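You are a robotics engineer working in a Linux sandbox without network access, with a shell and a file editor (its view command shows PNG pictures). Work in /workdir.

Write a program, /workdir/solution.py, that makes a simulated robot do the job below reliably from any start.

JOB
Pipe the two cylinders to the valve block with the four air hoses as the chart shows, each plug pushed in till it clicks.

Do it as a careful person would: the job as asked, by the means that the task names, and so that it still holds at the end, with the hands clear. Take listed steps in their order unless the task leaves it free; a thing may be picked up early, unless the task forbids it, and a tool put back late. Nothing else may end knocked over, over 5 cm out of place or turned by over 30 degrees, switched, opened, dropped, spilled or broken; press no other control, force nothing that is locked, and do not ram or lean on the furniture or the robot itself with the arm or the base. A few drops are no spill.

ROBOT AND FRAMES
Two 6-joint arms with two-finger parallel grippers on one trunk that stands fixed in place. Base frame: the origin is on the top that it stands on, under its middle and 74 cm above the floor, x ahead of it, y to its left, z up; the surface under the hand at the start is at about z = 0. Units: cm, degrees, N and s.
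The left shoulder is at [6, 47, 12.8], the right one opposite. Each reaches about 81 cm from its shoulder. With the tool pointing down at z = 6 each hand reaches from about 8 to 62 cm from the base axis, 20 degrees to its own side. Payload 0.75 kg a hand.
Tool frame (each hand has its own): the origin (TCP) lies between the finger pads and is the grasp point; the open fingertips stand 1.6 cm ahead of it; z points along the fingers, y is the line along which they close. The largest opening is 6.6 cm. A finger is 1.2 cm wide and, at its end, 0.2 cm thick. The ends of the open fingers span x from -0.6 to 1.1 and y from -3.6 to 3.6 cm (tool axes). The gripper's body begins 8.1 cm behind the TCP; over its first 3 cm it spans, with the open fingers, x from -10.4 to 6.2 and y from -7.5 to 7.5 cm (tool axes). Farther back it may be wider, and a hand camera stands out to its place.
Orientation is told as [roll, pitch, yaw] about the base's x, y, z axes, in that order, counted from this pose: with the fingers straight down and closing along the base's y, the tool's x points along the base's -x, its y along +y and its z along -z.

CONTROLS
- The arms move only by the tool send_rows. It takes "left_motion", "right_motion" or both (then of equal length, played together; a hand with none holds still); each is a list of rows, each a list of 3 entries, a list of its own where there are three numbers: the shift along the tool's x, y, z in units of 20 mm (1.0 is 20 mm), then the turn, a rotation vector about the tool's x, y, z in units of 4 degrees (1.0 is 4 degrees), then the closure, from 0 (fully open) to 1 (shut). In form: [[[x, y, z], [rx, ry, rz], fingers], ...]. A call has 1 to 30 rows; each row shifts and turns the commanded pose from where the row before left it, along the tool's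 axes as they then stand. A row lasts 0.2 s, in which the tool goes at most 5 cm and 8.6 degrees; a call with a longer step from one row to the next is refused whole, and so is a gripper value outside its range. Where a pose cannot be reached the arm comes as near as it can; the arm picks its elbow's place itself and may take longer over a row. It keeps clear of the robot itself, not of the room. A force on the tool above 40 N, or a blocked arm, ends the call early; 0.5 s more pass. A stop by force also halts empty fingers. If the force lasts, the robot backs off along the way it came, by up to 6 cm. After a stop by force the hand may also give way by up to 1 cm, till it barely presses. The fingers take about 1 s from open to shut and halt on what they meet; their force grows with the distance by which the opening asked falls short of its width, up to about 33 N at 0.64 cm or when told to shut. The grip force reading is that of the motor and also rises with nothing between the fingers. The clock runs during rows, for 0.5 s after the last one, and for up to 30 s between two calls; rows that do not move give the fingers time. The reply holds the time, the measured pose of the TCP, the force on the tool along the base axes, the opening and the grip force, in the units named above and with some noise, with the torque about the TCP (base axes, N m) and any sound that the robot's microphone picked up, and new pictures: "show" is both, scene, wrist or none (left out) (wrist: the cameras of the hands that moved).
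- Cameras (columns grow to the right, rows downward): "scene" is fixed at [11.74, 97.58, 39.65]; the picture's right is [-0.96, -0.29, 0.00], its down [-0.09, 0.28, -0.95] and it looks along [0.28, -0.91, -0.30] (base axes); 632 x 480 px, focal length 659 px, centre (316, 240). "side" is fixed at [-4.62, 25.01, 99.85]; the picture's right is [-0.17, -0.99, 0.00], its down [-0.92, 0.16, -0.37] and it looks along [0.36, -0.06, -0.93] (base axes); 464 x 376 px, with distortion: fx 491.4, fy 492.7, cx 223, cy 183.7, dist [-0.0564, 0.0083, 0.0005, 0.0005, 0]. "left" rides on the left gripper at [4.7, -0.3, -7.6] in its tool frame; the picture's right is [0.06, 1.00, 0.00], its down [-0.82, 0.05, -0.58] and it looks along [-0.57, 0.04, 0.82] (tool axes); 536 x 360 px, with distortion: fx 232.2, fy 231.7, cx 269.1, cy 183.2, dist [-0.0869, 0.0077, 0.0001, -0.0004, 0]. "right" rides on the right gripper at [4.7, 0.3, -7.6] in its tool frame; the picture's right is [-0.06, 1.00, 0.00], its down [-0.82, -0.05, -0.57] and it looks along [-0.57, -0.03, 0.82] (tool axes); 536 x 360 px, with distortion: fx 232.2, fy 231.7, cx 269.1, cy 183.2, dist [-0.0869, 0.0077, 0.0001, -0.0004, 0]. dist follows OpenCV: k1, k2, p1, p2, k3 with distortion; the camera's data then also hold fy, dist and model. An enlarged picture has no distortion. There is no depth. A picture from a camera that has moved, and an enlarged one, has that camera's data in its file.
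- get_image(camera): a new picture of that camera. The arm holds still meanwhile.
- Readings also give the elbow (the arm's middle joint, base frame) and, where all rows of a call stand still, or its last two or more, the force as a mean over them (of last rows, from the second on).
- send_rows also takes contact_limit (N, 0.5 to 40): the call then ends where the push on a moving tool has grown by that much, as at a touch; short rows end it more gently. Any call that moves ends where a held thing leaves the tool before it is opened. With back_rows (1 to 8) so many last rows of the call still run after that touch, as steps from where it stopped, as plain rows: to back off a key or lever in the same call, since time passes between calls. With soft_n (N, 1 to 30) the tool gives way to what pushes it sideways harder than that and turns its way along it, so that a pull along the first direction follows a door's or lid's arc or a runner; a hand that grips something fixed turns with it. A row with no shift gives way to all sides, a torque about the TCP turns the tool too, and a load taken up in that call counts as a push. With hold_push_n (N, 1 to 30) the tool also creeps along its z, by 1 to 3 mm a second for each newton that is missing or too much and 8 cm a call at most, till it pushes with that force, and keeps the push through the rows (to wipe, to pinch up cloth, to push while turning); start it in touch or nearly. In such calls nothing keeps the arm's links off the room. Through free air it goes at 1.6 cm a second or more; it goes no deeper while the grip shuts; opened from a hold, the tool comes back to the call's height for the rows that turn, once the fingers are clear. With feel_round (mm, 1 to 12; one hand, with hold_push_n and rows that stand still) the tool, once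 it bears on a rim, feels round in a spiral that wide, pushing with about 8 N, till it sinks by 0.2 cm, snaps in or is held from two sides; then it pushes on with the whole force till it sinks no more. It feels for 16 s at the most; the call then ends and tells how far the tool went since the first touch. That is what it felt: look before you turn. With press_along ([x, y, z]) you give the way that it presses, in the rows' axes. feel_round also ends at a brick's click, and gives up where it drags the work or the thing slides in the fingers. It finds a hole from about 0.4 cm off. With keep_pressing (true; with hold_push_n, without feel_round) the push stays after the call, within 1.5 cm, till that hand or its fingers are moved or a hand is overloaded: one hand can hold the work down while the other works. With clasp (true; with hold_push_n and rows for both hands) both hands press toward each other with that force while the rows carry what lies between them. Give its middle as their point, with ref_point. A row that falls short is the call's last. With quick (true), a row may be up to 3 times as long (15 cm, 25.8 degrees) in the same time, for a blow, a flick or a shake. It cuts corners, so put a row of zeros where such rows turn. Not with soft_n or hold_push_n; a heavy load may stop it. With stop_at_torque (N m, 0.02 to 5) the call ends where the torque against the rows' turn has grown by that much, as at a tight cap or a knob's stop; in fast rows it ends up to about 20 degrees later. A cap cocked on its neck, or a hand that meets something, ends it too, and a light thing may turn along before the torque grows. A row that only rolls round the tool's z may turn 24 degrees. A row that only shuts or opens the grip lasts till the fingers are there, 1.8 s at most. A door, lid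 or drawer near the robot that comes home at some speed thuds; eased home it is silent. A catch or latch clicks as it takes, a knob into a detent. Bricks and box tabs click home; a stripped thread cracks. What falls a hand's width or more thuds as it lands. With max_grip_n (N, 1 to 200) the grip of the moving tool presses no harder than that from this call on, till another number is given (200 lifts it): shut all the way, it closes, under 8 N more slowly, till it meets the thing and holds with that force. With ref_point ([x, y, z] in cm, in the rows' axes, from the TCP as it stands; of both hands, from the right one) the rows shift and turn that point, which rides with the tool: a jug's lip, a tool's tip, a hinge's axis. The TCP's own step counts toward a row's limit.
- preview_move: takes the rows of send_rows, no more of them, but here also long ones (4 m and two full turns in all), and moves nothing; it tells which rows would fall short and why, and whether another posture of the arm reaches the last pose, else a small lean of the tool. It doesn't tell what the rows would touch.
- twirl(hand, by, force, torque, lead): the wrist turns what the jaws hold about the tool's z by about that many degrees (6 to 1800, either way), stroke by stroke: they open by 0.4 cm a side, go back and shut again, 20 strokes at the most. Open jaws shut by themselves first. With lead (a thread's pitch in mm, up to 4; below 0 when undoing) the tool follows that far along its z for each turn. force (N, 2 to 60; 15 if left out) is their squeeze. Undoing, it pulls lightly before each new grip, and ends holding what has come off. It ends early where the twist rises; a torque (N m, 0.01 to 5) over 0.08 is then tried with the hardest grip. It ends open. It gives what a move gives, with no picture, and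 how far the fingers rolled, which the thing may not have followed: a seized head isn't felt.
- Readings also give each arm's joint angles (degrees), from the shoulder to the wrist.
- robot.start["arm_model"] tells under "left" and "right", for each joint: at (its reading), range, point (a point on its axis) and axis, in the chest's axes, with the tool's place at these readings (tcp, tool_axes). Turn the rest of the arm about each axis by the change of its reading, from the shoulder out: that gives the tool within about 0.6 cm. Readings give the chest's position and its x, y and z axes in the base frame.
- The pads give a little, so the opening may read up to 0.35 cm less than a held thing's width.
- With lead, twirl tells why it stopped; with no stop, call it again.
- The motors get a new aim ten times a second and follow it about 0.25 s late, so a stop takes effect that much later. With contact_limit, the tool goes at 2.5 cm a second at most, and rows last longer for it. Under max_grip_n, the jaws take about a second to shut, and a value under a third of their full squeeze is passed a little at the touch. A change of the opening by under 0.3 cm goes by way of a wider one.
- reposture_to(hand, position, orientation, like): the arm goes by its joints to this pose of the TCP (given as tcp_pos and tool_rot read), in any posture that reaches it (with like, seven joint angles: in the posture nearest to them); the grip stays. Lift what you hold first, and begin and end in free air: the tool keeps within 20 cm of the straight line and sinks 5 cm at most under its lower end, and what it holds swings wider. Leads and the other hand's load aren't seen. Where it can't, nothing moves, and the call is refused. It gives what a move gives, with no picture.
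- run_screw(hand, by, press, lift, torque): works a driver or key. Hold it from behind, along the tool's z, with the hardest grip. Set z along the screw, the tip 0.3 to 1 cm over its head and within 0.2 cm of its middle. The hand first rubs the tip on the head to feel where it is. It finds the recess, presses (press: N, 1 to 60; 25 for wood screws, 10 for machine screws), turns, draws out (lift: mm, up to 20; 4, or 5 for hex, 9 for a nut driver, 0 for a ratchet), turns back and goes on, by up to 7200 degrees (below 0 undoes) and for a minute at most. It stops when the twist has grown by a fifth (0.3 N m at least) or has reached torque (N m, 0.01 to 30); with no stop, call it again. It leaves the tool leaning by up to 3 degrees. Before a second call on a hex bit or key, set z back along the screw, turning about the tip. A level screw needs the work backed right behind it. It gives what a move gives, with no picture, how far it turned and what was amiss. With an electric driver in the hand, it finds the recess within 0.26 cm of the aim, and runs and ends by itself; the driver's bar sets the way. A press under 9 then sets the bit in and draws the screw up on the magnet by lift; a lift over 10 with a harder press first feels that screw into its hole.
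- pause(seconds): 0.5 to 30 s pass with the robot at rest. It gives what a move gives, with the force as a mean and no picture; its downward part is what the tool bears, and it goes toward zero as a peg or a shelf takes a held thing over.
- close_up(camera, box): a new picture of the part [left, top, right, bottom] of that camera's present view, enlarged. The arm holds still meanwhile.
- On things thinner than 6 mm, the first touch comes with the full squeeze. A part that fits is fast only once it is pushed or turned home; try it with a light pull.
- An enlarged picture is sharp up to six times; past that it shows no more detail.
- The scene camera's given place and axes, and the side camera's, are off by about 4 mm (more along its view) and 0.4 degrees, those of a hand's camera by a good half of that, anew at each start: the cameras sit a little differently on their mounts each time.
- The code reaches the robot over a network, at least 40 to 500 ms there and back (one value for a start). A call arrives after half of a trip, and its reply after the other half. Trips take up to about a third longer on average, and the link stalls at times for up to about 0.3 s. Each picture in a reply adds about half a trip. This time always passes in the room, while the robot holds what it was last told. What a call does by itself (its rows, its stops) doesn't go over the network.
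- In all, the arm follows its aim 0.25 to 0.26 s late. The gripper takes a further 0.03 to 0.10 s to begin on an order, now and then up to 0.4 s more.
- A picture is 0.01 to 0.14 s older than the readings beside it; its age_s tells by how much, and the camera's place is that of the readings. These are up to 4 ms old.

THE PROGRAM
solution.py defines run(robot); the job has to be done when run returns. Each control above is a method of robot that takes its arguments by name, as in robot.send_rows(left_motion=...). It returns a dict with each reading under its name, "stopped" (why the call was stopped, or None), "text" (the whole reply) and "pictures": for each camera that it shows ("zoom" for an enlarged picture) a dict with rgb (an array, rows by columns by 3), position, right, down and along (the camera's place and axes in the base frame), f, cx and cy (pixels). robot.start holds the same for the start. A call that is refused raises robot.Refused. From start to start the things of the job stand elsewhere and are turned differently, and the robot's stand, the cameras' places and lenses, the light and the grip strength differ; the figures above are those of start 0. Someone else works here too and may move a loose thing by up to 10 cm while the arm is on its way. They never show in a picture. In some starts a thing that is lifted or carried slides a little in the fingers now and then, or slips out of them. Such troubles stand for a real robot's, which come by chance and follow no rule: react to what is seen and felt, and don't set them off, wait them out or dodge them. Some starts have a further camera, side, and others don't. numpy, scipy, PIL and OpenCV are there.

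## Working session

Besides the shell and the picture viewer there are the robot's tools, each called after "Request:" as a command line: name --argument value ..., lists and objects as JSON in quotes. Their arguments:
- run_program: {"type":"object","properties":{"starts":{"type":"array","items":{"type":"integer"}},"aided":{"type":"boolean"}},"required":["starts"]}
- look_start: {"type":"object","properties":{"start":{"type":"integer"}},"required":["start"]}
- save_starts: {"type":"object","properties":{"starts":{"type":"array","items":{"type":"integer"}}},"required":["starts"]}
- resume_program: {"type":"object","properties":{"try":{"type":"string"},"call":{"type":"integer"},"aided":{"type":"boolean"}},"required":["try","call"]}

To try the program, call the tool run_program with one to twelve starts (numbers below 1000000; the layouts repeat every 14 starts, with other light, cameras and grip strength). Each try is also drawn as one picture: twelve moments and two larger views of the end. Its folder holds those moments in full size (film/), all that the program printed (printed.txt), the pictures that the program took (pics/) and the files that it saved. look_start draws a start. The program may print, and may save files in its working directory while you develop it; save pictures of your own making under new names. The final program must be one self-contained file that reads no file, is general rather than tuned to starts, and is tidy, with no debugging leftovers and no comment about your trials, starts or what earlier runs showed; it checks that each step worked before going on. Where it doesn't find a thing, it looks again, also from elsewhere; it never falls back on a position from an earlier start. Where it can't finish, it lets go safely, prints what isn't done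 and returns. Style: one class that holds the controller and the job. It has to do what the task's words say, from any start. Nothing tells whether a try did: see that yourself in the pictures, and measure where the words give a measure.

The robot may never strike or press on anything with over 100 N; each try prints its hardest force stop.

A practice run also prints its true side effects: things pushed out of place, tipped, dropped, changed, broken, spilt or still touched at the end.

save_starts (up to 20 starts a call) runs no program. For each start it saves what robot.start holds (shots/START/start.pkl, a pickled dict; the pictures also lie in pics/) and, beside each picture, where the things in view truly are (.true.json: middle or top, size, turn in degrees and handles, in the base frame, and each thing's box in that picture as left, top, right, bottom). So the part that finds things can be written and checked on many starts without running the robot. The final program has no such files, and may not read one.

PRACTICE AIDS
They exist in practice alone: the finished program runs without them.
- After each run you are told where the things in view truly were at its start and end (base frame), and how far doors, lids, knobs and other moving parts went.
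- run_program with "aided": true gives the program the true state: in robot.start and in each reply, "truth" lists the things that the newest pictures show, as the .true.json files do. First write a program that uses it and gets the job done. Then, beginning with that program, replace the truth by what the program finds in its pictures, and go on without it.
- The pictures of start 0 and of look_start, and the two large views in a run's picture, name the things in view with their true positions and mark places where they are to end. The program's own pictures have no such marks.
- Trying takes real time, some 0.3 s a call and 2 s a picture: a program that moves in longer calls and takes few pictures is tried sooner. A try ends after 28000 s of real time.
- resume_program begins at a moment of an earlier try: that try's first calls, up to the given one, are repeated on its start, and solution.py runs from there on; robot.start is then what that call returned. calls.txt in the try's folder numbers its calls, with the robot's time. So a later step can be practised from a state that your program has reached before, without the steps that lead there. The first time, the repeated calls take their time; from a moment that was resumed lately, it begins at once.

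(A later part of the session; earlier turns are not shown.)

```bash
cd /workdir/dev; cat p1_geo.py p2_see.py
```

```text
from collections import Counter
from contextlib import suppress
from itertools import product
from types import SimpleNamespace

import cv2
import numpy as np
from scipy import ndimage
from scipy.optimize import least_squares, linear_sum_assignment
from scipy.spatial.transform import Rotation

UP = np.array([0.0, 0.0, 1.0])
COLOURS = ('black', 'blue', 'red', 'yellow')

# The plate, in its own frame: the origin lies on the table under the middle of the valve row.
PORTS = {'1': (0, 5.4), '2': (0, 1.8), '3': (0, -1.8), '4': (0, -5.4),
         'LID DOWN': (5.6, 16.5), 'LID UP': (-0.8, 16.5),
         'LIFT DOWN': (5.6, -16.5), 'LIFT UP': (-0.8, -16.5)}
PORT_TOP = 4.6
# From right to left, so that the hand, which comes from the left, keeps out of the finished loops.
ORDER = ('LIFT DOWN', '4', '2', 'LIFT UP', '1', 'LID DOWN', 'LID UP', '3')
FITTINGS = np.array(
    [[-5.3, 9.7, -23, 23, 0, 0.8], [-2.8, 6.3, -7.6, 7.6, 0, 3.8], [3, 6.2, -6.6, 6.6, 0, 5],
     [2.4, 3.6, -9.8, 9.8, 1.6, 2.8]]
    + [box for y in (-16.5, 16.5) for box in ([-4, 7.6, y - 1.6, y + 1.6, 0, 3.9],
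                                              [7.6, 10.2, y - 0.6, y + 0.6, 1.6, 2.8])]
    + [[x - 0.9, x + 0.9, y - 0.9, y + 0.9, 0, PORT_TOP] for x, y in PORTS.values()])

# Turned parts as (place along the axis, radius). A plug's axis runs from its middle to its pin.
BARREL = ((1.235, 0.555), (1.15, 0.632), (-1.16, 0.632), (-1.36, 0.485))
PIN = ((2.21, 0.15), (1.98, 0.27), (1.235, 0.27))
FERRULE = ((-1.36, 0.41), (-2.16, 0.29))
COLLAR = ((0, 0.72), (-0.06, 0.828), (-0.3, 0.828))
MOUTH = ((0, 0.395),)
PLUG_RADIUS, PLUG_HALF, HOSE_RADIUS, HOSE_LENGTH = 0.65, 2.2, 0.3, 42

# The chart: its lower edge ahead of the valve row, its size, and each port's dot as (to the left, up the board).
CHART_EDGE, CHART_HALF_WIDTH, CHART_LENGTH, CHART_LEAN = 25.2, 21.0, 30.5, 31
CHART_DOTS = {'1': (4.55, 16.25), '2': (1.55, 16.25), '3': (-1.55, 16.25), '4': (-4.55, 16.25),
              'LID DOWN': (13.8, 21), 'LID UP': (13.8, 15.5), 'LIFT DOWN': (-13.8, 21), 'LIFT UP': (-13.8, 15.5)}

# The arms.
SHOULDERS = {'left': np.array([6.0, 47.0, 12.8]), 'right': np.array([6.0, -47.0, 12.8])}
UPPER_ARM, FOREARM, HAND, ELBOW_OFFSET = 30.585, 30.0, 19.97, 11.227
JOINT_LOW = np.array([-175, -104, 2, -175, -105, -175.0])
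JOINT_HIGH = np.array([175, 70, 178, 175, 126, 175.0])
JOINT_PLAY = np.array([0.12, 0.5, 0.3, 0, 0, 0])
JOINT_SLIGHT = np.array([0.04, 0.15, 0.07, 0, 0, 0])
JOINT_STIFFNESS = np.array([1.0, 3.5, 3.5, 0.95, 2.8, 1.0])  # N m per degree
FLANGE = np.array([[0, 0, 1.0], [0, 1, 0], [-1, 0, 0]])
FINGERS_DOWN = np.diag([-1.0, 1.0, -1.0])
FULL_OPENING = 6.6
GRIP_ANGLE = 60
FIRM_ANGLES, OTHER_ANGLES = (GRIP_ANGLE, 65, 55), (75, 90, 105, 120)
GRIP_AHEAD = 1.2
FINGERTIPS = np.array([[0.88, -3.3, 1.6], [0.88, 3.3, 1.6]])
FINGER_SECTIONS = ((1.6, -0.6, 0.9, 0, 0.2), (0.4, -0.8, 1.2, 0, 0.8), (-1, -1.1, 1.5, 0.1, 1.4),
                   (-2.5, -1.4, 1.9, 0.3, 2), (-4, -1.8, 2.3, 0.5, 2.4), (-5.5, -2, 2.6, 0.7, 2.6),
                   (-7, -1.5, 1.5, 0.8, 2.6))
HAND_BOXES = (((-2.2, 2.4), (-7.5, 7.5), (-10.8, -8.1), (3, 9, 2)), ((4, 6.2), (-1.2, 1.2), (-9.6, -7.5), (2, 2, 2)),
              ((-10.4, -4), (-2.3, 2.3), (-12.5, -8.6), (4, 3, 2)), ((-2.7, 2.7), (-3, 3), (-21, -13), (2, 2, 3)))

HELD_ALONG = np.array([np.sin(np.radians(GRIP_ANGLE)), 0, np.cos(np.radians(GRIP_ANGLE))])
HELD_CENTRE = UP * GRIP_AHEAD + HELD_ALONG * 0.15
TRAVEL_HEIGHT = 21
ATTEMPTS, CHOOSY_ATTEMPTS = 14, 8
# On the plate: what lies right of WORK_EDGE is not part of the job; finished loops hang right of LOOPS_EDGE.
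WORK_EDGE, LOOPS_EDGE = -34, 9
PULL_ANGLE, TOW_HEIGHT = 10, 2.5
# Where a hose is let hang, and along which heading from its first port it is then trailed.
TRAILS = {'1': (18.5, 30, 53), '2': (17, 27.5, 55), '3': (17, 27, 55), '4': (17, 27, 56),
          'LID DOWN': (27, 31.5, 35), 'LID UP': (25, 31, 30), 'LIFT DOWN': (15, 27, 64), 'LIFT UP': (15, 27, 56)}

# Poses to look from: the tool's place on the plate, with its yaw, tilt and roll.
PLATE_SPOTS = ((22, 17), (28, 17), (17, 20), (24, 27), (26, 7), (34, 17))
RIGHT_PLATE_POSES = ((0, -13, 27, 10, 5, 15), (3, -10, 24, 10, 0, 35), (-2, -10, 28, 20, 0, 25))
CALIBRATION_POSES = {'left': ((3, 9, 20, 10, -10, 30), (3, -6, 20, 0, 0, 20), (3, 1, 20, 5, -5, -25),
                              (5, 4, 22, -45, -10, -25), (-5, 9, 23, -30, 30, 20), (-12, 10, 29, -40, 30, 25)),
                     'right': ((1, -15, 27, 0, 5, 10), (9, -16, 27, 0, -10, 45), (1, -12, 25, 5, 10, 40),
                               (3, -11, 21, 15, 0, 45), (2, -14, 25, 50, 5, 30))}
CHART_POSES = ((2, 3, 25, 0, 70), (0, 14, 26, -25, 60), (6, 0, 27, 0, 62), (4, 8, 23, -12, 68))
EDGE_POSES = ((10, -5, 24, -35, 12), (15, 24, 27, 0, 0))
CATCH_POSES = ((6, -2, 0, 0), (9, -2, 0, 8), (9, 2, -35, 15), (12, 5, -40, 25), (14, 8, -40, 35))
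CHECK_HEADINGS = (-45, -80, -20, -110, 20, -135)
SURVEY_POSES = ((13, 19, 29, 0, 0), (14, 31, 27, 0, 0), (14, 4, 27, 0, 0), (2, 16, 30, 0, -5), (4, -4, 28, 0, -5),
                (20, 28, 26, 20, 10), (-6, 4, 30, 0, -10), (12, -12, 25, -20, 5))


# Geometry

def unit(v):
    return np.asarray(v, float) / np.linalg.norm(v)


def turn(axis, degrees=1.0):
    return Rotation.from_rotvec(np.asarray(axis, float) * np.radians(degrees)).as_matrix()


def spin(axis, degrees):
    """Rotation about base axis 0, 1 or 2."""
    c, s = np.cos(np.radians(degrees)), np.sin(np.radians(degrees))
    i, j = (axis + 1) % 3, (axis + 2) % 3
    m = np.eye(3)
    m[i, i], m[i, j], m[j, i], m[j, j] = c, -s, s, c
    return m


def turn_between(a, b):
    """Rotation vector in degrees, about the axes of a, that turns a into b."""
    return Rotation.from_matrix(a.T @ b).as_rotvec(degrees=True)


def angle_between(a, b):
    return np.degrees(np.arccos(np.clip(unit(a) @ unit(b), -1, 1)))


def level(degrees):
    return spin(2, degrees)[:, 0]


def heading_of(v):
    return np.degrees(np.arctan2(v[1], v[0]))


def frame_of(along, across):
    across = unit(across - along * (across @ along))
    return np.array([along, across, np.cross(along, across)]).T


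def grip_axes(along, across, angle=GRIP_ANGLE):
    """Tool axes that hold a plug pointing along, with the jaws closing across it."""
    return frame_of(along, across) @ spin(1, 90 - angle)


def tool_axes(yaw, tilt, roll=0):
    """Fingers that lean by tilt from straight down toward the heading yaw."""
    return spin(2, yaw) @ spin(1, -tilt) @ spin(0, roll) @ FINGERS_DOWN


def box_corners(box):
    return lattice(box[0:2], box[2:4], box[4:6], (2, 2, 2))


def poses_between(start, end, step, degrees=6):
    twist = turn_between(start[1], end[1])
    count = int(np.ceil(max(1, np.linalg.norm(end[0] - start[0]) / step, np.linalg.norm(twist) / degrees)))
    return [(start[0] + (end[0] - start[0]) * t, start[1] @ turn(twist, t)) for t in np.arange(1, count + 1) / count]


def lattice(x, y, z, counts):
    spans = [np.linspace(*span, n) for span, n in zip((x, y, z), counts)]
    return np.array(np.meshgrid(*spans)).reshape(3, -1).T


def turned(profile):
    """Points on the surface of a turned part."""
    angles = np.linspace(0, 2 * np.pi, 48, endpoint=False)
    return np.vstack([np.c_[np.full(48, s), r * np.cos(angles), r * np.sin(angles)] for s, r in profile])


def finger_points(opening):
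    """The corners of the two fingers, in the tool's frame."""
    return np.array([[[x, side * (opening / 2 + y), z] for z, x0, x1, y0, y1 in FINGER_SECTIONS
                      for x in (x0, x1) for y in (y0, y1)] for side in (-1, 1)])
from p1_geo import *


# Pictures. A view holds a white-balanced picture, its lens, and the camera's place and axes.

def camera_pose(picture):
    u, _, v = np.linalg.svd(np.array([picture['right'], picture['down'], picture['along']]).T)
    return np.array(picture['position'], float), u @ v


def bent(view, flat):
    k1, k2 = view.bend[:2]
    square = np.minimum((flat ** 2).sum(-1, keepdims=True), 4)
    return flat * (1 + square * (k1 + square * k2))


def project(view, points):
    local = (points - view.place) @ view.axes
    return bent(view, local[..., :2] / np.maximum(local[..., 2:], 0.1)) * view.focal + view.middle


def sight(view, pixels):
    """Directions in which the pixels look."""
    flat = seen = (pixels - view.middle) / view.focal
    for _ in range(12):
        flat = flat + seen - bent(view, flat)
    rays = np.concatenate([flat, np.ones_like(flat[..., :1])], -1) @ view.axes.T
    return rays / np.linalg.norm(rays, axis=-1, keepdims=True)


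def on_plane(view, pixels, point, normal=UP):
    rays = sight(view, pixels)
    return view.place + rays * ((point - view.place) @ normal / (rays @ normal))[..., None]


def sample(image, pixels):
    """The image's values at a two-dimensional array of pixels."""
    return cv2.remap(image, pixels.astype(np.float32), None, cv2.INTER_LINEAR, borderMode=cv2.BORDER_REPLICATE)


def in_picture(view, pixels, margin=0):
    return ((pixels >= margin) & (pixels <= np.array(view.rgb.shape[1::-1]) - 1 - margin)).all(-1)


def grey_gains(rgb):
    """The factors that take the colour cast out of a picture of mostly grey things."""
    logs = np.log(rgb[::2, ::2].reshape(-1, 3) + 2.0)
    logs = logs[(logs.mean(1) > np.log(55)) & (logs.max(1) < np.log(250))]
    casts = logs - logs.mean(1, keepdims=True)
    cast = np.median(casts, 0)
    for _ in range(3):
        off = np.linalg.norm(casts - cast, axis=1)
        cast = casts[off <= np.percentile(off, 60)].mean(0)
    return np.exp(-cast).astype(np.float32)


def tint(rgb, colour):
    """How much each pixel has of a colour: as a level that mixes linearly, and as a likeness from 0 to 1."""
    r, g, b = np.moveaxis(rgb, -1, 0)
    if colour == 'black':
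        bright = rgb.max(-1)
        grey = np.clip(2 - (bright - rgb.min(-1)) / (0.25 * bright + 8), 0, 1)
        return -bright, np.clip(1.9 - bright / (0.42 * np.percentile(bright, 75) + 5), 0, 1) * grey
    amount, purity, full = {'red': (r - (g + b) / 2, r - np.maximum(g, b) - abs(g - b), 0.3),
                            'yellow': ((r + g) / 2 - b, np.minimum(r, g) - b - abs(r - g) / 2, 0.35),
                            'blue': (b - r, np.minimum(b - r, 2 * (g - r)), 0.4)}[colour]
    return amount, np.clip(purity / (rgb.max(-1) + 8) / full * 1.3 - 0.3, 0, 1)


def outline(view, place_points, part, spacing=3.0):
    """Points on the silhouette of a turned part, in its own frame, with their outward normals in the picture."""
    points = turned(part)
    pixels = project(view, place_points(points))
    hull = cv2.convexHull(pixels.astype(np.float32), returnPoints=False).ravel()
    hull = np.r_[hull, hull[0]]
    sides = np.diff(pixels[hull], axis=0)
    lengths = np.linalg.norm(sides, axis=1) + 1e-9
    ends = np.r_[0, np.cumsum(lengths)]
    stops = np.linspace(0, ends[-1], int(np.clip(ends[-1] / spacing, 12, 300)), endpoint=False)
    side = np.searchsorted(ends, stops, 'right') - 1
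    share = ((stops - ends[side]) / lengths[side])[:, None]
    normals = sides[side, ::-1] * [1, -1] / lengths[side, None]
    return points[hull[side]] * (1 - share) + points[hull[side + 1]] * share, normals, pixels[hull]


def outside(pixels, hulls, margin=2.0):
    return np.array([all(cv2.pointPolygonTest(hull.astype(np.float32), tuple(map(float, pixel)), True) < -margin
                         for hull in hulls) for pixel in pixels], bool)


def find_edges(amount, likeness, pixels, normals, reach, sign):
    """How far along each normal the best edge lies, and its strength. The tinted side is inside for sign 1,
    outside for sign -1; for sign 0 any edge counts."""
    steps = np.arange(-reach - 3, reach + 3.1, 0.5)
    across = pixels[:, None] + normals[:, None] * steps[:, None]
    aside = normals[:, None, ::-1] * [1, -1]
    levels, likes = (sum(sample(image, across + aside * k) for k in (-1, 0, 1)) / 3 for image in (amount, likeness))
    fall = levels[:, 3:-7] - levels[:, 7:-3]
    change = np.clip((likes[:, :-10] - likes[:, 10:]) * sign, 0, 1) if sign else np.ones_like(fall)
    fall = np.maximum(fall * sign, 0) if sign else abs(fall)
    rows = np.arange(len(pixels))
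    peaks = (fall[:, 1:-1] >= fall[:, :-2]) & (fall[:, 1:-1] >= fall[:, 2:])
    best = 1 + (peaks * (np.sqrt(fall) * change)[:, 1:-1] / (1 + (steps[6:-6] / reach) ** 2)).argmax(1)
    before, at, after = (fall[rows, best + k] for k in (-1, 0, 1))
    fine = np.clip((after - before) / (2 * np.maximum(2 * at - before - after, 1e-3)), -1, 1)
    strength = np.minimum(at / 12, 1) * np.minimum(change[rows, best] * 2, 1) * peaks[rows, best - 1]
    return steps[5 + best] + fine / 2, strength


def fit_parts(view, colour, parts, centre, frame, spread, start=np.zeros(5), reaches=(8, 5, 3, 2), hidden=()):
    """Fits turned parts, given as (profile, sign of the edge, weight), to the picture's edges. The five
    unknowns are shifts along the frame's axes and tilts about its last two; spread is how far each may be off."""
    amount, likeness = tint(view.rgb, colour)
    grey = view.rgb.mean(-1)

    def placed(x, points):
        return centre + (x[:3] + points @ turn([0, x[3], x[4]]).T) @ frame.T

    x = np.array(start, float)
    for reach in reaches:
        found, covers = [], list(hidden)
        for profile, sign, weight in parts:
            points, normals, hull = outline(view, lambda p: placed(x, p), profile)
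            pixels = project(view, placed(x, points))
            offsets, strength = find_edges(amount if sign else grey, likeness, pixels, normals, reach, sign)
            shown = in_picture(view, pixels, 4) & outside(pixels, hidden if sign else covers)
            found.append((points, normals, pixels + normals * offsets[:, None], strength * shown * weight))
            covers.append(hull)
        points, normals, edges, weights = (np.concatenate(column) for column in zip(*found))

        def misses(x):
            return ((project(view, placed(x, points)) - edges) * normals).sum(1)

        for _ in range(4):
            miss = misses(x)
            trust = np.sqrt(weights / (1 + (miss / (0.25 * reach)) ** 2)) / 0.9
            pull = 1 / spread / np.sqrt(1 + (x / spread / 2) ** 2)
            slopes = np.array([(misses(x + d) - miss) * 1e3 for d in np.eye(5) / 1e3]).T
            x = x - np.linalg.lstsq(np.vstack([slopes * trust[:, None], np.diag(pull)]),
                                    np.r_[miss * trust, x * pull], rcond=None)[0]
    agree = np.split(weights * (abs(misses(x)) < 1.2), [len(found[0][0])])
    return SimpleNamespace(centre=placed(x, np.zeros(3)), along=frame @ turn([0, x[3], x[4]])[:, 0],
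                           support=agree[0].mean(), metal=agree[1].mean() / parts[1][2], hulls=covers[len(hidden):])


def edge_steps(view, image, profile, centre, frame, trials, margin):
    """For each trial pose, given as for fit_parts: by how much the image falls across the part's silhouette."""
    points, normals, _ = outline(view, lambda p: centre + p @ frame.T, profile, 6)
    turns = Rotation.from_rotvec(trials[:, 2:] * [0, 1, 1], degrees=True).as_matrix()
    pixels = project(view, centre + (trials[:, None, :3] + points @ turns.transpose(0, 2, 1)) @ frame.T)
    return sample(image, pixels - normals * margin) - sample(image, pixels + normals * margin)


def best_start(view, colour, profile, centre, frame, trials):
    """The trial pose whose silhouette best encloses the colour."""
    likeness = cv2.GaussianBlur(tint(view.rgb, colour)[1], (0, 0), 1.5)
    return trials[edge_steps(view, likeness, profile, centre, frame, trials, 3).mean(1).argmax()]


def best_dark_start(view, centre, frame, trials):
    """The trial pose that best tells a black plug from its shadow: by sharp edges and the bright ferrule."""
    light = cv2.GaussianBlur(np.log(view.rgb.mean(-1) + 12), (0, 0), 1.0)
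    scores = sum(np.clip(edge_steps(view, light * sign, profile, centre, frame, trials, 2.5), 0, 0.3).mean(1) * weight
                 for profile, sign, weight in ((BARREL, -1, 1), (FERRULE, 1, 0.7)))
    return trials[scores.argmax()]


def trial_poses(*spans):
    return np.array(np.meshgrid(*spans)).reshape(5, -1).T.astype(float)


def fit_held_plug(view, colour, centre, along):
    """The plug between the fingers. The view, the expected pose and the result are in the tool's frame.
    It is sought by its colour and, as the background may share that, also where it is expected, by any edges."""
    frame = frame_of(along, np.eye(3)[1])
    trials = trial_poses(np.arange(-1.6, 1.61, 0.08), (-0.2, -0.1, 0, 0.1, 0.2), np.arange(-0.9, 1, 0.3), (-20, 0, 20), 0)
    start = best_start(view, colour, BARREL, centre, frame, trials) * [1, 1, 1, 0.5, 1]
    tinted, edged = (fit_parts(view, colour, ((BARREL, sign, 1), (FERRULE, 0, 0.5), (PIN, 0, 0.5)), centre, frame,
                               np.array([1, 0.1, 0.5, 5, 2]), start * sign) for sign in (1, 0))
    return edged if edged.support + edged.metal > tinted.support + tinted.metal + 0.25 else tinted


def fit_port(view, top, doubt, hidden=()):
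    """The middle of the port that is expected at top."""
    frame = frame_of(UP, np.cross(UP, top - view.place))
    span = np.linspace(-doubt, doubt, int(doubt * 20) + 1)
    start = best_start(view, 'blue', COLLAR, top, frame, trial_poses(span, span, 0, 0, 0))
    return fit_parts(view, 'blue', ((COLLAR, 1, 1), (MOUTH, -1, 1)), top, frame,
                     np.array([0.1, 0.25, 0.2, 0.3, 0.3]), start, hidden=hidden)


def fit_lying_plug(view, colour, centre, along, doubt, hidden=()):
    """The loose plug that is expected at centre, seen from above."""
    frame = frame_of(along, np.cross(UP, along))
    if colour == 'black':
        span = np.arange(-doubt - 0.5, doubt + 0.5, 0.06)
        start = best_dark_start(view, centre, frame, trial_poses(span, span, 0, 0, np.arange(-18, 19, 4.5)))
    else:
        span = np.linspace(-doubt, doubt, 13)
        start = best_start(view, colour, BARREL, centre, frame, trial_poses(span, span, 0, 0, np.arange(-18, 19, 6)))
    return fit_parts(view, colour, ((BARREL, 1, 1), (FERRULE, 0, 0.5), (PIN, 0, 0.3)), centre, frame,
                     np.array([1, 1, 0.4, 2, 10]), start, (4, 3, 2) if colour == 'black' else (8, 5, 3, 2), hidden)


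def colour_over_port(view, colour, top, heights):
    """How much of a colour shows at these heights over a port, on the near side of the barrel that should stand in it."""
    frame = frame_of(UP, view.place - top)
    barrel = project(view, top + UP * 1.3 + turned(BARREL) @ -frame.T)
    port = fit_port(view, top, 0.3, [cv2.convexHull(barrel.astype(np.float32))])
    spots = np.array([[[height, 0.63, aside] for aside in np.linspace(-0.12, 0.12, 5)] for height in heights])
    return sample(tint(view.rgb, colour)[1], project(view, port.centre + spots @ frame.T)).mean(1)


def covered(view, solids, grow=0):
    """A picture that is 1 where one of the convex solids shows."""
    mask = np.zeros(view.rgb.shape[:2], np.uint8)
    for points in solids:
        ahead = points[(points - view.place) @ view.axes[:, 2] > 0.8]
        if len(ahead) > 2:
            pixels = np.clip(project(view, ahead), -5000, 5000).astype(np.int32)
            cv2.fillConvexPoly(mask, cv2.convexHull(pixels), 1)
    return cv2.dilate(mask, np.ones((2 * grow + 1,) * 2, np.uint8)).astype(np.float32)


def find_lying_plugs(view, colour, hidden, doubtful, cell=0.16):
    """Plugs of a colour on the table as (score, centre, along): a barrel with a hose at one end only.
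    The picture is masked where hidden, and counts less where doubtful."""
    corner = np.r_[view.place[:2] - 36, PLUG_RADIUS]
    steps = np.arange(0, 72, cell)
    table = corner + np.stack([*np.meshgrid(steps, steps), np.zeros((len(steps),) * 2)], -1)
    pixels = project(view, table)
    slant = (table - view.place) @ view.axes
    shown = in_picture(view, pixels) & (slant[..., 2] > 0.55 * np.linalg.norm(slant, axis=-1))
    shown &= sample(hidden, pixels) < 0.5
    if not shown.any():
        return []
    flat = sample(view.rgb, pixels)
    amount, likeness = tint(flat, colour)
    if colour == 'black':
        filled = np.where(shown, -amount, np.median(-amount[shown])).clip(0, 255).astype(np.uint8)
        amount, least, cut = 1 + amount / (cv2.medianBlur(filled, 45) + 1.0), 0.55, 0.6
        amount = ndimage.grey_closing(amount, 3)
        likeness = 1 - np.max([tint(flat, other)[1] for other in COLOURS[1:]], 0)
    else:
        likeness, least, cut = ndimage.maximum_filter(likeness, 3), 15, 0.45
    strongest = ndimage.maximum_filter(cv2.GaussianBlur(amount * likeness * shown, (0, 0), 1.5), 13)
    likeness = (np.clip((amount / np.maximum(strongest, least) - cut) / 0.25, 0, 1) * likeness * shown).astype(np.float32)
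    global DBG; DBG = flat, likeness, corner
    blobs = cv2.GaussianBlur(likeness, (0, 0), 0.45 / cell)
    peaks = np.argwhere((blobs == ndimage.maximum_filter(blobs, 9)) & (blobs > 0.45))[:, ::-1]
    peaks = peaks[np.argsort(-blobs[peaks[:, 1], peaks[:, 0]])[:60]]
    shifts = (np.arange(-4, 5) + 1j * np.arange(-4, 5)[:, None]).ravel()
    headings = np.exp(1j * np.radians(np.arange(0, 360, 8)))
    found = []
    for peak in peaks:
        middles, ways = (a.reshape(-1, 1) for a in np.meshgrid(peak[0] + 1j * peak[1] + shifts, headings))

        def seen(along, across):
            spots = middles + ways * (np.array(along)[:, None] + 1j * np.array(across)).ravel() / cell
            return sample(likeness, np.stack([spots.real, spots.imag], -1)).reshape(-1, len(along), len(across))

        def line(sign):
            return seen(sign * np.array([2.5, 3.0, 3.5, 4.0]), np.arange(-0.6, 0.61, 0.2)).max(2).mean(1)

        body = seen((-1.1, -0.7, -0.3, 0.2, 0.6, 1), (-0.42, 0, 0.42))
        barrel = np.min([part.mean((1, 2)) for part in (body[:, :3], body[:, 3:], body[..., ::2])], 0)
        beside = seen((-0.9, -0.3, 0.3, 0.9), (-1, 1)).mean((1, 2)) + seen((-1.8, 1.65), (-0.55, 0.55)).mean((1, 2))
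        scores = barrel - 0.6 * beside + 0.25 * (line(-1) - line(1)) - 0.2 * seen((-1.8, -1.6), (-0.15, 0, 0.15)).min((1, 2))
        best = scores.argmax()
        middle, way = middles[best, 0] * cell, ways[best, 0]
        centre = corner + [middle.real, middle.imag, 0]
        score = scores[best] - 0.25 * sample(doubtful, project(view, centre[None, None]))[0, 0]
        found.append((score, centre, np.array([way.real, way.imag, 0])))
    found.sort(key=lambda plug: -plug[0])
    return [plug for k, plug in enumerate(found)
            if plug[0] > 0.5 and all(np.linalg.norm(plug[1] - better[1]) > 1.2 for better in found[:k])]


def find_fingertips(brightest, expected):
    """The outer corners of the two open fingers, in a picture that holds each pixel's brightest value."""
    corners = []
    for (u, v), inward in zip(expected, (1, -1)):
        offsets = np.stack(np.meshgrid(np.arange(-22, 22, 0.25), np.arange(-22, 22, 0.25)), -1)
        patch = sample(brightest, offsets + [u, v])
        dark = patch < (np.percentile(patch, 8) + np.percentile(patch, 60)) / 2
        labels = ndimage.label(ndimage.binary_opening(dark, iterations=2))[0]
        finger = offsets[labels == np.bincount(labels[labels > 0]).argmax()]
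        corners.append(finger[(finger @ [0.54 * inward, -0.84]).argmax()] + [u, v])
    return np.array(corners)


def find_rings(view):
    """Pixels of the holes in all blue rings. A hole shows as a gap in the blue or, in a small ring, as a dark spot."""
    r, b = view.rgb[..., 0], view.rgb[..., 2]
    blue, bright = (cv2.GaussianBlur(image, (0, 0), 0.6) for image in ((b - r) / (b + r + 30), b))
    dark = 1 - bright / (ndimage.grey_closing(bright, 9) + 1)
    holes = []
    for small, threshold in product((False, True), (0.2, 0.27, 0.14)):
        labels = ndimage.label(blue > threshold)[0]
        for number, box in enumerate(ndimage.find_objects(labels), 1):
            ring = labels[box] == number
            disc = ndimage.binary_fill_holes(ring)
            gap = disc & ~ring
            if not 35 < disc.sum() < (250 if small else 3000) or gap.sum() > 0.35 * disc.sum():
                continue
            if small:
                depth = np.maximum(dark[box] - 0.2, 0) * ndimage.binary_erosion(disc)
            else:
                depth = np.maximum(0.9 * np.median(blue[box][ring]) - blue[box], 0) * ndimage.binary_dilation(gap) * disc
            pixels = np.argwhere(disc)
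            short, long = 2 * np.sqrt(abs(np.linalg.eigvalsh(np.cov(pixels.T))))
            if not depth.any() or short < 0.4 * long or disc.sum() < 0.9 * np.pi * short * long:
                continue
            hole = np.array(ndimage.center_of_mass(depth))
            centred = np.linalg.norm(hole - pixels.mean(0)) < 0.45 * long
            hole = hole[::-1] + [box[1].start, box[0].start]
            if centred and all(np.linalg.norm(hole - other) > 5 for other in holes):
                holes.append(hole)
    return np.array(holes).reshape(-1, 2)


def match_pattern(seen, model, most_turn, most_shift, tolerance):
    """Pairs (model index, seen index) for the similarity that lays most model points on seen ones."""
    seen, model = seen[:, 0] + 1j * seen[:, 1], model[:, 0] + 1j * model[:, 1]
    best, pairs = 0, []
    for a, b in zip(*np.triu_indices(len(model), 1)):
        for i, j in zip(*np.nonzero(~np.eye(len(seen), dtype=bool))):
            scale = (seen[j] - seen[i]) / (model[b] - model[a])
            shift = abs(seen[i] - model[a])
            if abs(np.log(abs(scale) + 1e-9)) > 0.25 or abs(np.angle(scale, deg=True)) > most_turn or shift > most_shift:
                continue
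            gaps = abs((seen[i] + (model - model[a]) * scale)[:, None] - seen)
            allowed = tolerance + 0.08 * np.minimum(abs(model - model[a]), abs(model - model[b]))
            score = np.maximum(1 - (gaps.min(1) / allowed) ** 2, 0).sum() - 0.3 * shift / most_shift
            if score > best:
                best = score
                pairs = [(k, n) for k, n in enumerate(gaps.argmin(1))
                         if gaps[k, n] < allowed[k] and gaps[:, n].argmin() == k]
    return pairs
```

```bash
cd /workdir/dev; cat p3_arm.py
```

```text
from p2_see import *


class Arm:
    """Drives the left arm and does the job. Poses are true ones: the readings corrected by the calibration."""

    def __init__(self, robot, side='left', other=None):
        self.robot, self.side, self.shoulder = robot, side, SHOULDERS[side]
        self.sign = np.sign(self.shoulder[1])
        self.other = other or type(self)(robot, 'right', self)
        self.troubles = RuntimeError, robot.Refused
        self.now = robot.start
        self.closure = 0.0
        self.lag = np.zeros(6)
        self.body = np.vstack([lattice(*box) for box in HAND_BOXES])
        picture = robot.start['pictures'][self.side]
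        self.gains = grey_gains(picture['rgb'])
        place, axes = self.reading()
        camera_place, camera_axes = camera_pose(picture)
        self.told_mount = axes.T @ (camera_place - place), axes.T @ camera_axes
        self.sightings = []
        self.fingertips = None
        self.adopt(np.r_[np.zeros(11), 23, 15, 0])
        self.chart = np.array([CHART_EDGE, 0, 0])
        self.wanted, self.seated = {}, {}
        self.expect_hold()
        self.tried = []
        self.clicks = self.pops = 0

    def note(self, *words):
        pass

    def report(self, trouble):
        self.note('TROUBLE', trouble)
        print(f"At {self.now['time']:.0f} s: {trouble}")

    # Kinematics

    def forward(self, q):
        base = spin(2, -q[0])
        elbow = self.shoulder + (base @ spin(1, q[1] + ELBOW_OFFSET))[:, 2] * UPPER_ARM
        fore = base @ spin(1, q[1] + q[2] - 90)
        axes = fore @ spin(0, -q[3]) @ spin(1, q[4]) @ spin(0, -q[5]) @ FLANGE
        return elbow + fore[:, 0] * FOREARM + axes[:, 2] * HAND, axes

    def inverse(self, place, axes):
        """Joint angles for a pose, with the wrist bent forward."""
        wrist = place - axes[:, 2] * HAND - self.shoulder
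        far = np.clip(np.linalg.norm(wrist), 1, UPPER_ARM + FOREARM - 1e-3)
        swing = heading_of(wrist)
        rise = 90 - angle_between(wrist, UP)
        upper = np.degrees(np.arccos((UPPER_ARM ** 2 + far ** 2 - FOREARM ** 2) / (2 * UPPER_ARM * far)))
        lower = np.degrees(np.arccos((FOREARM ** 2 + far ** 2 - UPPER_ARM ** 2) / (2 * FOREARM * far)))
        lift = 90 - rise - upper - ELBOW_OFFSET
        m = (spin(2, swing) @ spin(1, lower - rise)).T @ axes @ FLANGE.T
        return np.array([-swing, lift, lower - rise + 90 - lift, -np.degrees(np.arctan2(m[1, 0], -m[2, 0])),
                         np.degrees(np.arccos(np.clip(m[0, 0], -1, 1))), -np.degrees(np.arctan2(m[0, 1], m[0, 2]))])

    def carry_wrist(self, q, place, point=np.zeros(3)):
        """The first three joints that bring a point of the tool to place while the wrist's joints stay as in q."""
        def where(angles):
            tcp, axes = self.forward(angles)
            return tcp + axes @ point

        q = q.copy()
        for _ in range(12):
            here = where(q)
            miss = place - here
            if miss @ miss < 1e-5:
                break
            slope = np.array([(where(q + d) - here) * 10 for d in np.eye(6)[:3] / 10]).T
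            q[:3] += np.clip(np.linalg.solve(slope.T @ slope + 1e-4 * np.eye(3), slope.T @ miss), -10, 10)
        return q

    # Moving

    def call(self, name, **arguments):
        reply = getattr(self.robot, name)(**arguments)
        if self.side + '_tcp_pos' in reply:
            before = self.other.joints()
            self.now = self.other.now = reply
            self.other.lag = self.other.lag + before - self.other.joints()
        for line in reply['text'].splitlines():
            if line.startswith('heard'):
                self.clicks += 'snap' in line
                self.pops += 'pop' in line
        return reply

    def reading(self):
        axes = Rotation.from_euler('xyz', self.now[self.side + '_tool_rot'], degrees=True).as_matrix()
        return np.array(self.now[self.side + '_tcp_pos']), axes @ FINGERS_DOWN

    def joints(self):
        return self.inverse(*self.reading()) + self.offsets

    def pose(self):
        return self.forward(self.joints())

    def force(self):
        return np.array(self.now[self.side + '_ft_force'])

    def opening(self):
        return self.now[self.side + '_gripper_width']

    def posture(self, place, axes):
        """The joint angles for a pose, or None where it is not within easy reach."""
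        q = self.inverse(place, axes)
        read = q - self.offsets
        wrist = place - axes[:, 2] * HAND - self.shoulder
        easy = ((read > JOINT_LOW + 4).all() and (read < JOINT_HIGH - 3).all() and read[2] > 24 and read[4] > 18
                and np.hypot(*wrist[:2]) > 12)
        return q if easy else None

    def send(self, poses, **options):
        place, axes = self.reading()
        rows = []
        for goal in poses:
            for next_place, next_axes in poses_between((place, axes), goal, 4.8, 24 if options.get('quick') else 8.4):
                rows.append([(axes.T @ (next_place - place) / 2).tolist(),
                             (turn_between(axes, next_axes) / 4).tolist(), self.closure])
                place, axes = next_place, next_axes
        for first in range(0, len(rows), 30):
            reply = self.call('send_rows', **{self.side + '_motion': rows[first:first + 30]}, **options)
            if reply['stopped']:
                self.lag = self.other.lag = np.zeros(6)
                raise RuntimeError(reply['stopped'])
        return reply

    def follow(self, postures, **options):
        """Runs through postures. A joint that turns back is first led across the play of its friction.
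        The lag is how far each joint's command lies ahead of the joint."""
        last = self.joints()
        play = before = np.clip(self.lag, -JOINT_PLAY, JOINT_PLAY)
        aims = []
        for q in postures:
            play = np.where(abs(q - last) > 0.03, np.sign(q - last) * JOINT_PLAY, play)
            aims.append(self.forward(q - self.offsets + play - before))
            last = q
        reply = self.send(aims, **options)
        self.lag = self.lag + play - before + last - self.joints() if len(aims) == 1 else play
        return reply

    def lead(self, lag):
        """Sets how far each joint's command lies ahead of the joint."""
        q = self.joints()
        self.send([self.forward(q - self.offsets + lag - self.lag)])
        self.lag = q + lag - self.joints()

    def relax(self):
        self.lead(np.zeros(6))

    def line(self, place, axes=None, step=3.0, **options):
        start = self.pose()
        postures = [self.inverse(*pose) for pose in poses_between(start, (place, start[1] if axes is None else axes), step)]
        if min(q[4] for q in postures) < 10:
            raise RuntimeError('the wrist would come too straight on the way')
        return self.follow(postures, **options)

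    def shift(self, by, **options):
        return self.line(self.pose()[0] + by, **options)

    def grip(self, opening):
        self.closure = 1 - opening / FULL_OPENING
        return self.follow([self.joints()])

    def where(self, point):
        place, axes = self.pose()
        return place + axes @ point

    def nudge(self, point, by):
        """A small move of a point of the tool. The wrist, whose joints stick and slip, is left as it is."""
        q = self.joints()
        change = self.carry_wrist(q, self.where(point) + by, point) - q
        return self.follow([q + change * (abs(change) > JOINT_SLIGHT)])

    def dip(self, point):
        """How a point of the tool moves, and the shoulder turns, for 1 cm that the shoulder alone lowers it."""
        change = np.eye(6)[1] / 10
        place, axes = self.forward(self.joints() + change)
        way = place + axes @ point - self.where(point)
        return way / -way[2], change / -way[2]

    def creep(self, point, target, height, within=0.06, tries=6):
        """Brings a point of the tool to a height from which the shoulder alone lowers it on to the target."""
        for _ in range(tries):
            way = self.dip(point)[0]
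            miss = target - way * height - self.where(point)
            if np.linalg.norm(miss + way * miss[2]) < within and abs(miss[2]) < 0.1 + within:
                break
            self.nudge(point, miss * min(1, 1.5 / np.linalg.norm(miss)))

    def leg(self, start, end, arches):
        """Postures between two others: the wrist's joints turn evenly, the TCP runs straight or in an arch."""
        first, last = self.forward(start)[0], self.forward(end)[0]
        best = None
        for arch in arches:
            postures = [self.carry_wrist(start + (end - start) * t,
                                    first + (last - first) * t + UP * arch * min(1, 4 * t, 4 - 4 * t))
                        for t in np.linspace(0, 1, 21)[1:]]
            free = min(min(self.room(*self.forward(q), 3)) for q in postures[1:-2])
            if not ((postures - self.offsets > JOINT_LOW) & (postures - self.offsets < JOINT_HIGH)).all():
                free -= 10
            if best is None or free > best[0] + 0.3:
                best = free, postures
            if free > 2:
                break
        if best[0] < 2: self.note('leg', round(best[0], 1), end.round())
        return best[1]

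    def travel(self, *goals, arches=(0, 4, 8, 14), step=3.0):
        path = [self.joints()]
        for goal in goals:
            end = self.posture(*goal)
            if end is None:
                raise RuntimeError('a pose on the way is out of reach')
            path += self.leg(path[-1], end, arches)
        postures, last = [], self.forward(path[0])
        for a, b in zip(path, path[1:]):
            for t in np.arange(1, 13) / 12:
                q = a + (b - a) * t
                pose = self.forward(q)
                if np.linalg.norm(pose[0] - last[0]) > step or np.linalg.norm(turn_between(last[1], pose[1])) > 6:
                    postures.append(q)
                    last = pose
        return self.follow(postures + [path[-1]])

    # Room to move

    def on_plate(self, x, y, z=0.0):
        return self.origin + self.plate_axes @ [x, y, z]

    def plate_spot(self, points):
        return (points - self.origin) @ self.plate_axes

    def over_plate(self, x, y, z, yaw, tilt, roll=0):
        return self.on_plate(x, y, z), self.plate_axes @ tool_axes(yaw, tilt, roll)

    def reachable(self, spots):
        return (self.over_plate(*spot) for spot in spots if self.posture(*self.over_plate(*spot)) is not None)

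    def port(self, name):
        return self.on_plate(*PORTS[name], PORT_TOP)

    def board(self):
        """The middle of the chart's lower edge, and its axes: backward, to the left and up the board."""
        return self.on_plate(*self.chart[:2]), self.plate_axes @ spin(2, self.chart[2]) @ spin(1, CHART_LEAN)

    def clearance(self, points, graze=0.0):
        """Distance of each point from the fittings, the robot's own post and base, and the chart, which may be grazed."""
        local = self.plate_spot(points)
        boxes = np.vstack([FITTINGS] + [[x - 0.7, x + 0.7, y - 0.7, y + 0.7, PORT_TOP, 9]
                                        for x, y in (PORTS[name] for name in self.seated)])
        out = np.maximum(boxes[:, 0::2] - local[:, None], local[:, None] - boxes[:, 1::2])
        fittings = (np.linalg.norm(np.maximum(out, 0), axis=2) + np.minimum(out.max(2), 0)).min(1)
        place, axes = self.board()
        board = (points - place) @ axes
        chart = np.maximum.reduce([-board[:, 0], abs(board[:, 1]) - CHART_HALF_WIDTH, board[:, 2] - CHART_LENGTH])
        post = np.hypot(points[:, 0], points[:, 1]) - 6
        base = np.hypot(*(points - self.shoulder)[:, :2].T) - np.where(points[:, 2] < 10, 11, 7)
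        return np.minimum.reduce([fittings, chart + graze, post, base])

    def room(self, place, axes, opening):
        body = place + self.body @ axes.T
        fingers = place + finger_points(opening).reshape(-1, 3) @ axes.T
        return min(self.clearance(body).min(), body[:, 2].min()), self.clearance(fingers, 0.5).min()

    # Looking and calibrating

    def look(self, at=None, times=1.0):
        """A view of the hand's camera, enlarged round a place where one is given."""
        if at is None:
            picture = self.call('get_image', camera=self.side)['pictures'][self.side]
        else:
            whole = self.placed(self.view_of(self.robot.start['pictures'][self.side]), self.joints() - self.offsets)
            size = np.array(whole.rgb.shape[1::-1])
            half = size / times / 2
            middle = np.clip(project(whole, at), half, size - half)
            box = [int(edge) for edge in (*(middle - half), *(middle + half))]
            picture = self.call('close_up', camera=self.side, box=box)['pictures']['zoom']
        return self.view_of(picture)

    def view_of(self, picture):
        place, axes = camera_pose(picture)
        axes = axes @ self.told_mount[1].T
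        view = SimpleNamespace(rgb=picture['rgb'] * self.gains, bend=picture.get('dist', (0, 0)),
                               focal=np.array([picture['f'], picture.get('fy', picture['f'])]),
                               middle=np.array([picture['cx'], picture['cy']]))
        return self.placed(view, self.inverse(place - axes @ self.told_mount[0], axes))

    def placed(self, view, read):
        place, axes = self.forward(read + self.offsets)
        return SimpleNamespace(**{**vars(view), 'read': read, 'tool': (place, axes),
                                  'place': place + axes @ self.mount[0], 'axes': axes @ self.mount[1]})

    def in_hand(self, view):
        return SimpleNamespace(**{**vars(view), 'place': self.mount[0], 'axes': self.mount[1]})

    def adopt(self, x):
        """Takes a calibration: five joint offsets, the camera's shift and turn, the plate's place and yaw."""
        self.calibration = x
        self.offsets = np.r_[0, x[:5]]
        self.mount = self.told_mount[0] + x[5:8], turn(x[8:11]) @ self.told_mount[1]
        self.origin, self.plate_axes = np.r_[x[11:13], 0], spin(2, x[13])

    def calibrate(self):
        """Fits the calibration to all sightings and returns their typical miss in pixels."""
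        spread = np.r_[0.7, 0.7, 4, 4, 4, [0.25] * 3, [0.3] * 3, 1e3, 1e3, 1e3]

        def misses(x):
            self.adopt(x)
            parts = [project(self.placed(view, view.read), np.array([self.port(name) for name in names])) - pixels
                     for view, names, pixels in self.sightings]
            if self.fingertips is not None:
                parts.append((project(self.in_hand(self.sightings[0][0]), FINGERTIPS) - self.fingertips) / 2)
            return np.concatenate(parts).ravel()

        fit = least_squares(lambda x: np.r_[misses(x) / 0.4, x / spread], self.calibration, loss='soft_l1', f_scale=2)
        return np.percentile(abs(misses(fit.x)), 75)

    def sight_ports(self, view):
        """Names the rings in a view and calibrates with them."""
        first = not self.sightings
        pixels = find_rings(view)
        seen = on_plane(view, pixels, UP * PORT_TOP)
        pairs = match_pattern(seen, np.array([self.port(name) for name in PORTS]), *((60, 30) if first else (15, 6)), 0.5)
        if len(pairs) < (6 if first else 5):
            return False
        self.sightings.append((view, [list(PORTS)[k] for k, _ in pairs], pixels[[n for _, n in pairs]]))
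        self.calibrate()
        self.note('ports', len(pairs), self.calibration)
        return True

    def find_plate(self, poses):
        """Looks for the ports from these poses, then calibrates the arm on them from further ones."""
        self.closure, self.sightings, self.fingertips = 0.0, [], None
        self.adopt(np.r_[np.zeros(11), self.calibration[11:]])
        for pose in poses:
            self.travel(pose)
            view = self.look()
            gains = grey_gains(view.rgb)
            self.gains, view.rgb = self.gains * gains, view.rgb * gains
            if self.sight_ports(view):
                break
        else:
            raise RuntimeError('the plate was not found')
        brightest = view.rgb.max(-1)
        for pose in self.reachable(CALIBRATION_POSES[self.side]):
            self.travel(pose, step=3.5)
            view = self.look()
            self.sight_ports(view)
            brightest = np.maximum(brightest, view.rgb.max(-1))
        self.fingertips = find_fingertips(brightest, project(self.in_hand(view), FINGERTIPS))
        miss = self.calibrate()
        self.note('calibrated', len(self.sightings), round(miss, 2), self.calibration)
        if len(self.sightings) < 3 or miss > 1.5:
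            self.sightings = []
            raise RuntimeError(f'the {self.side} arm could not be calibrated on the ports')
```

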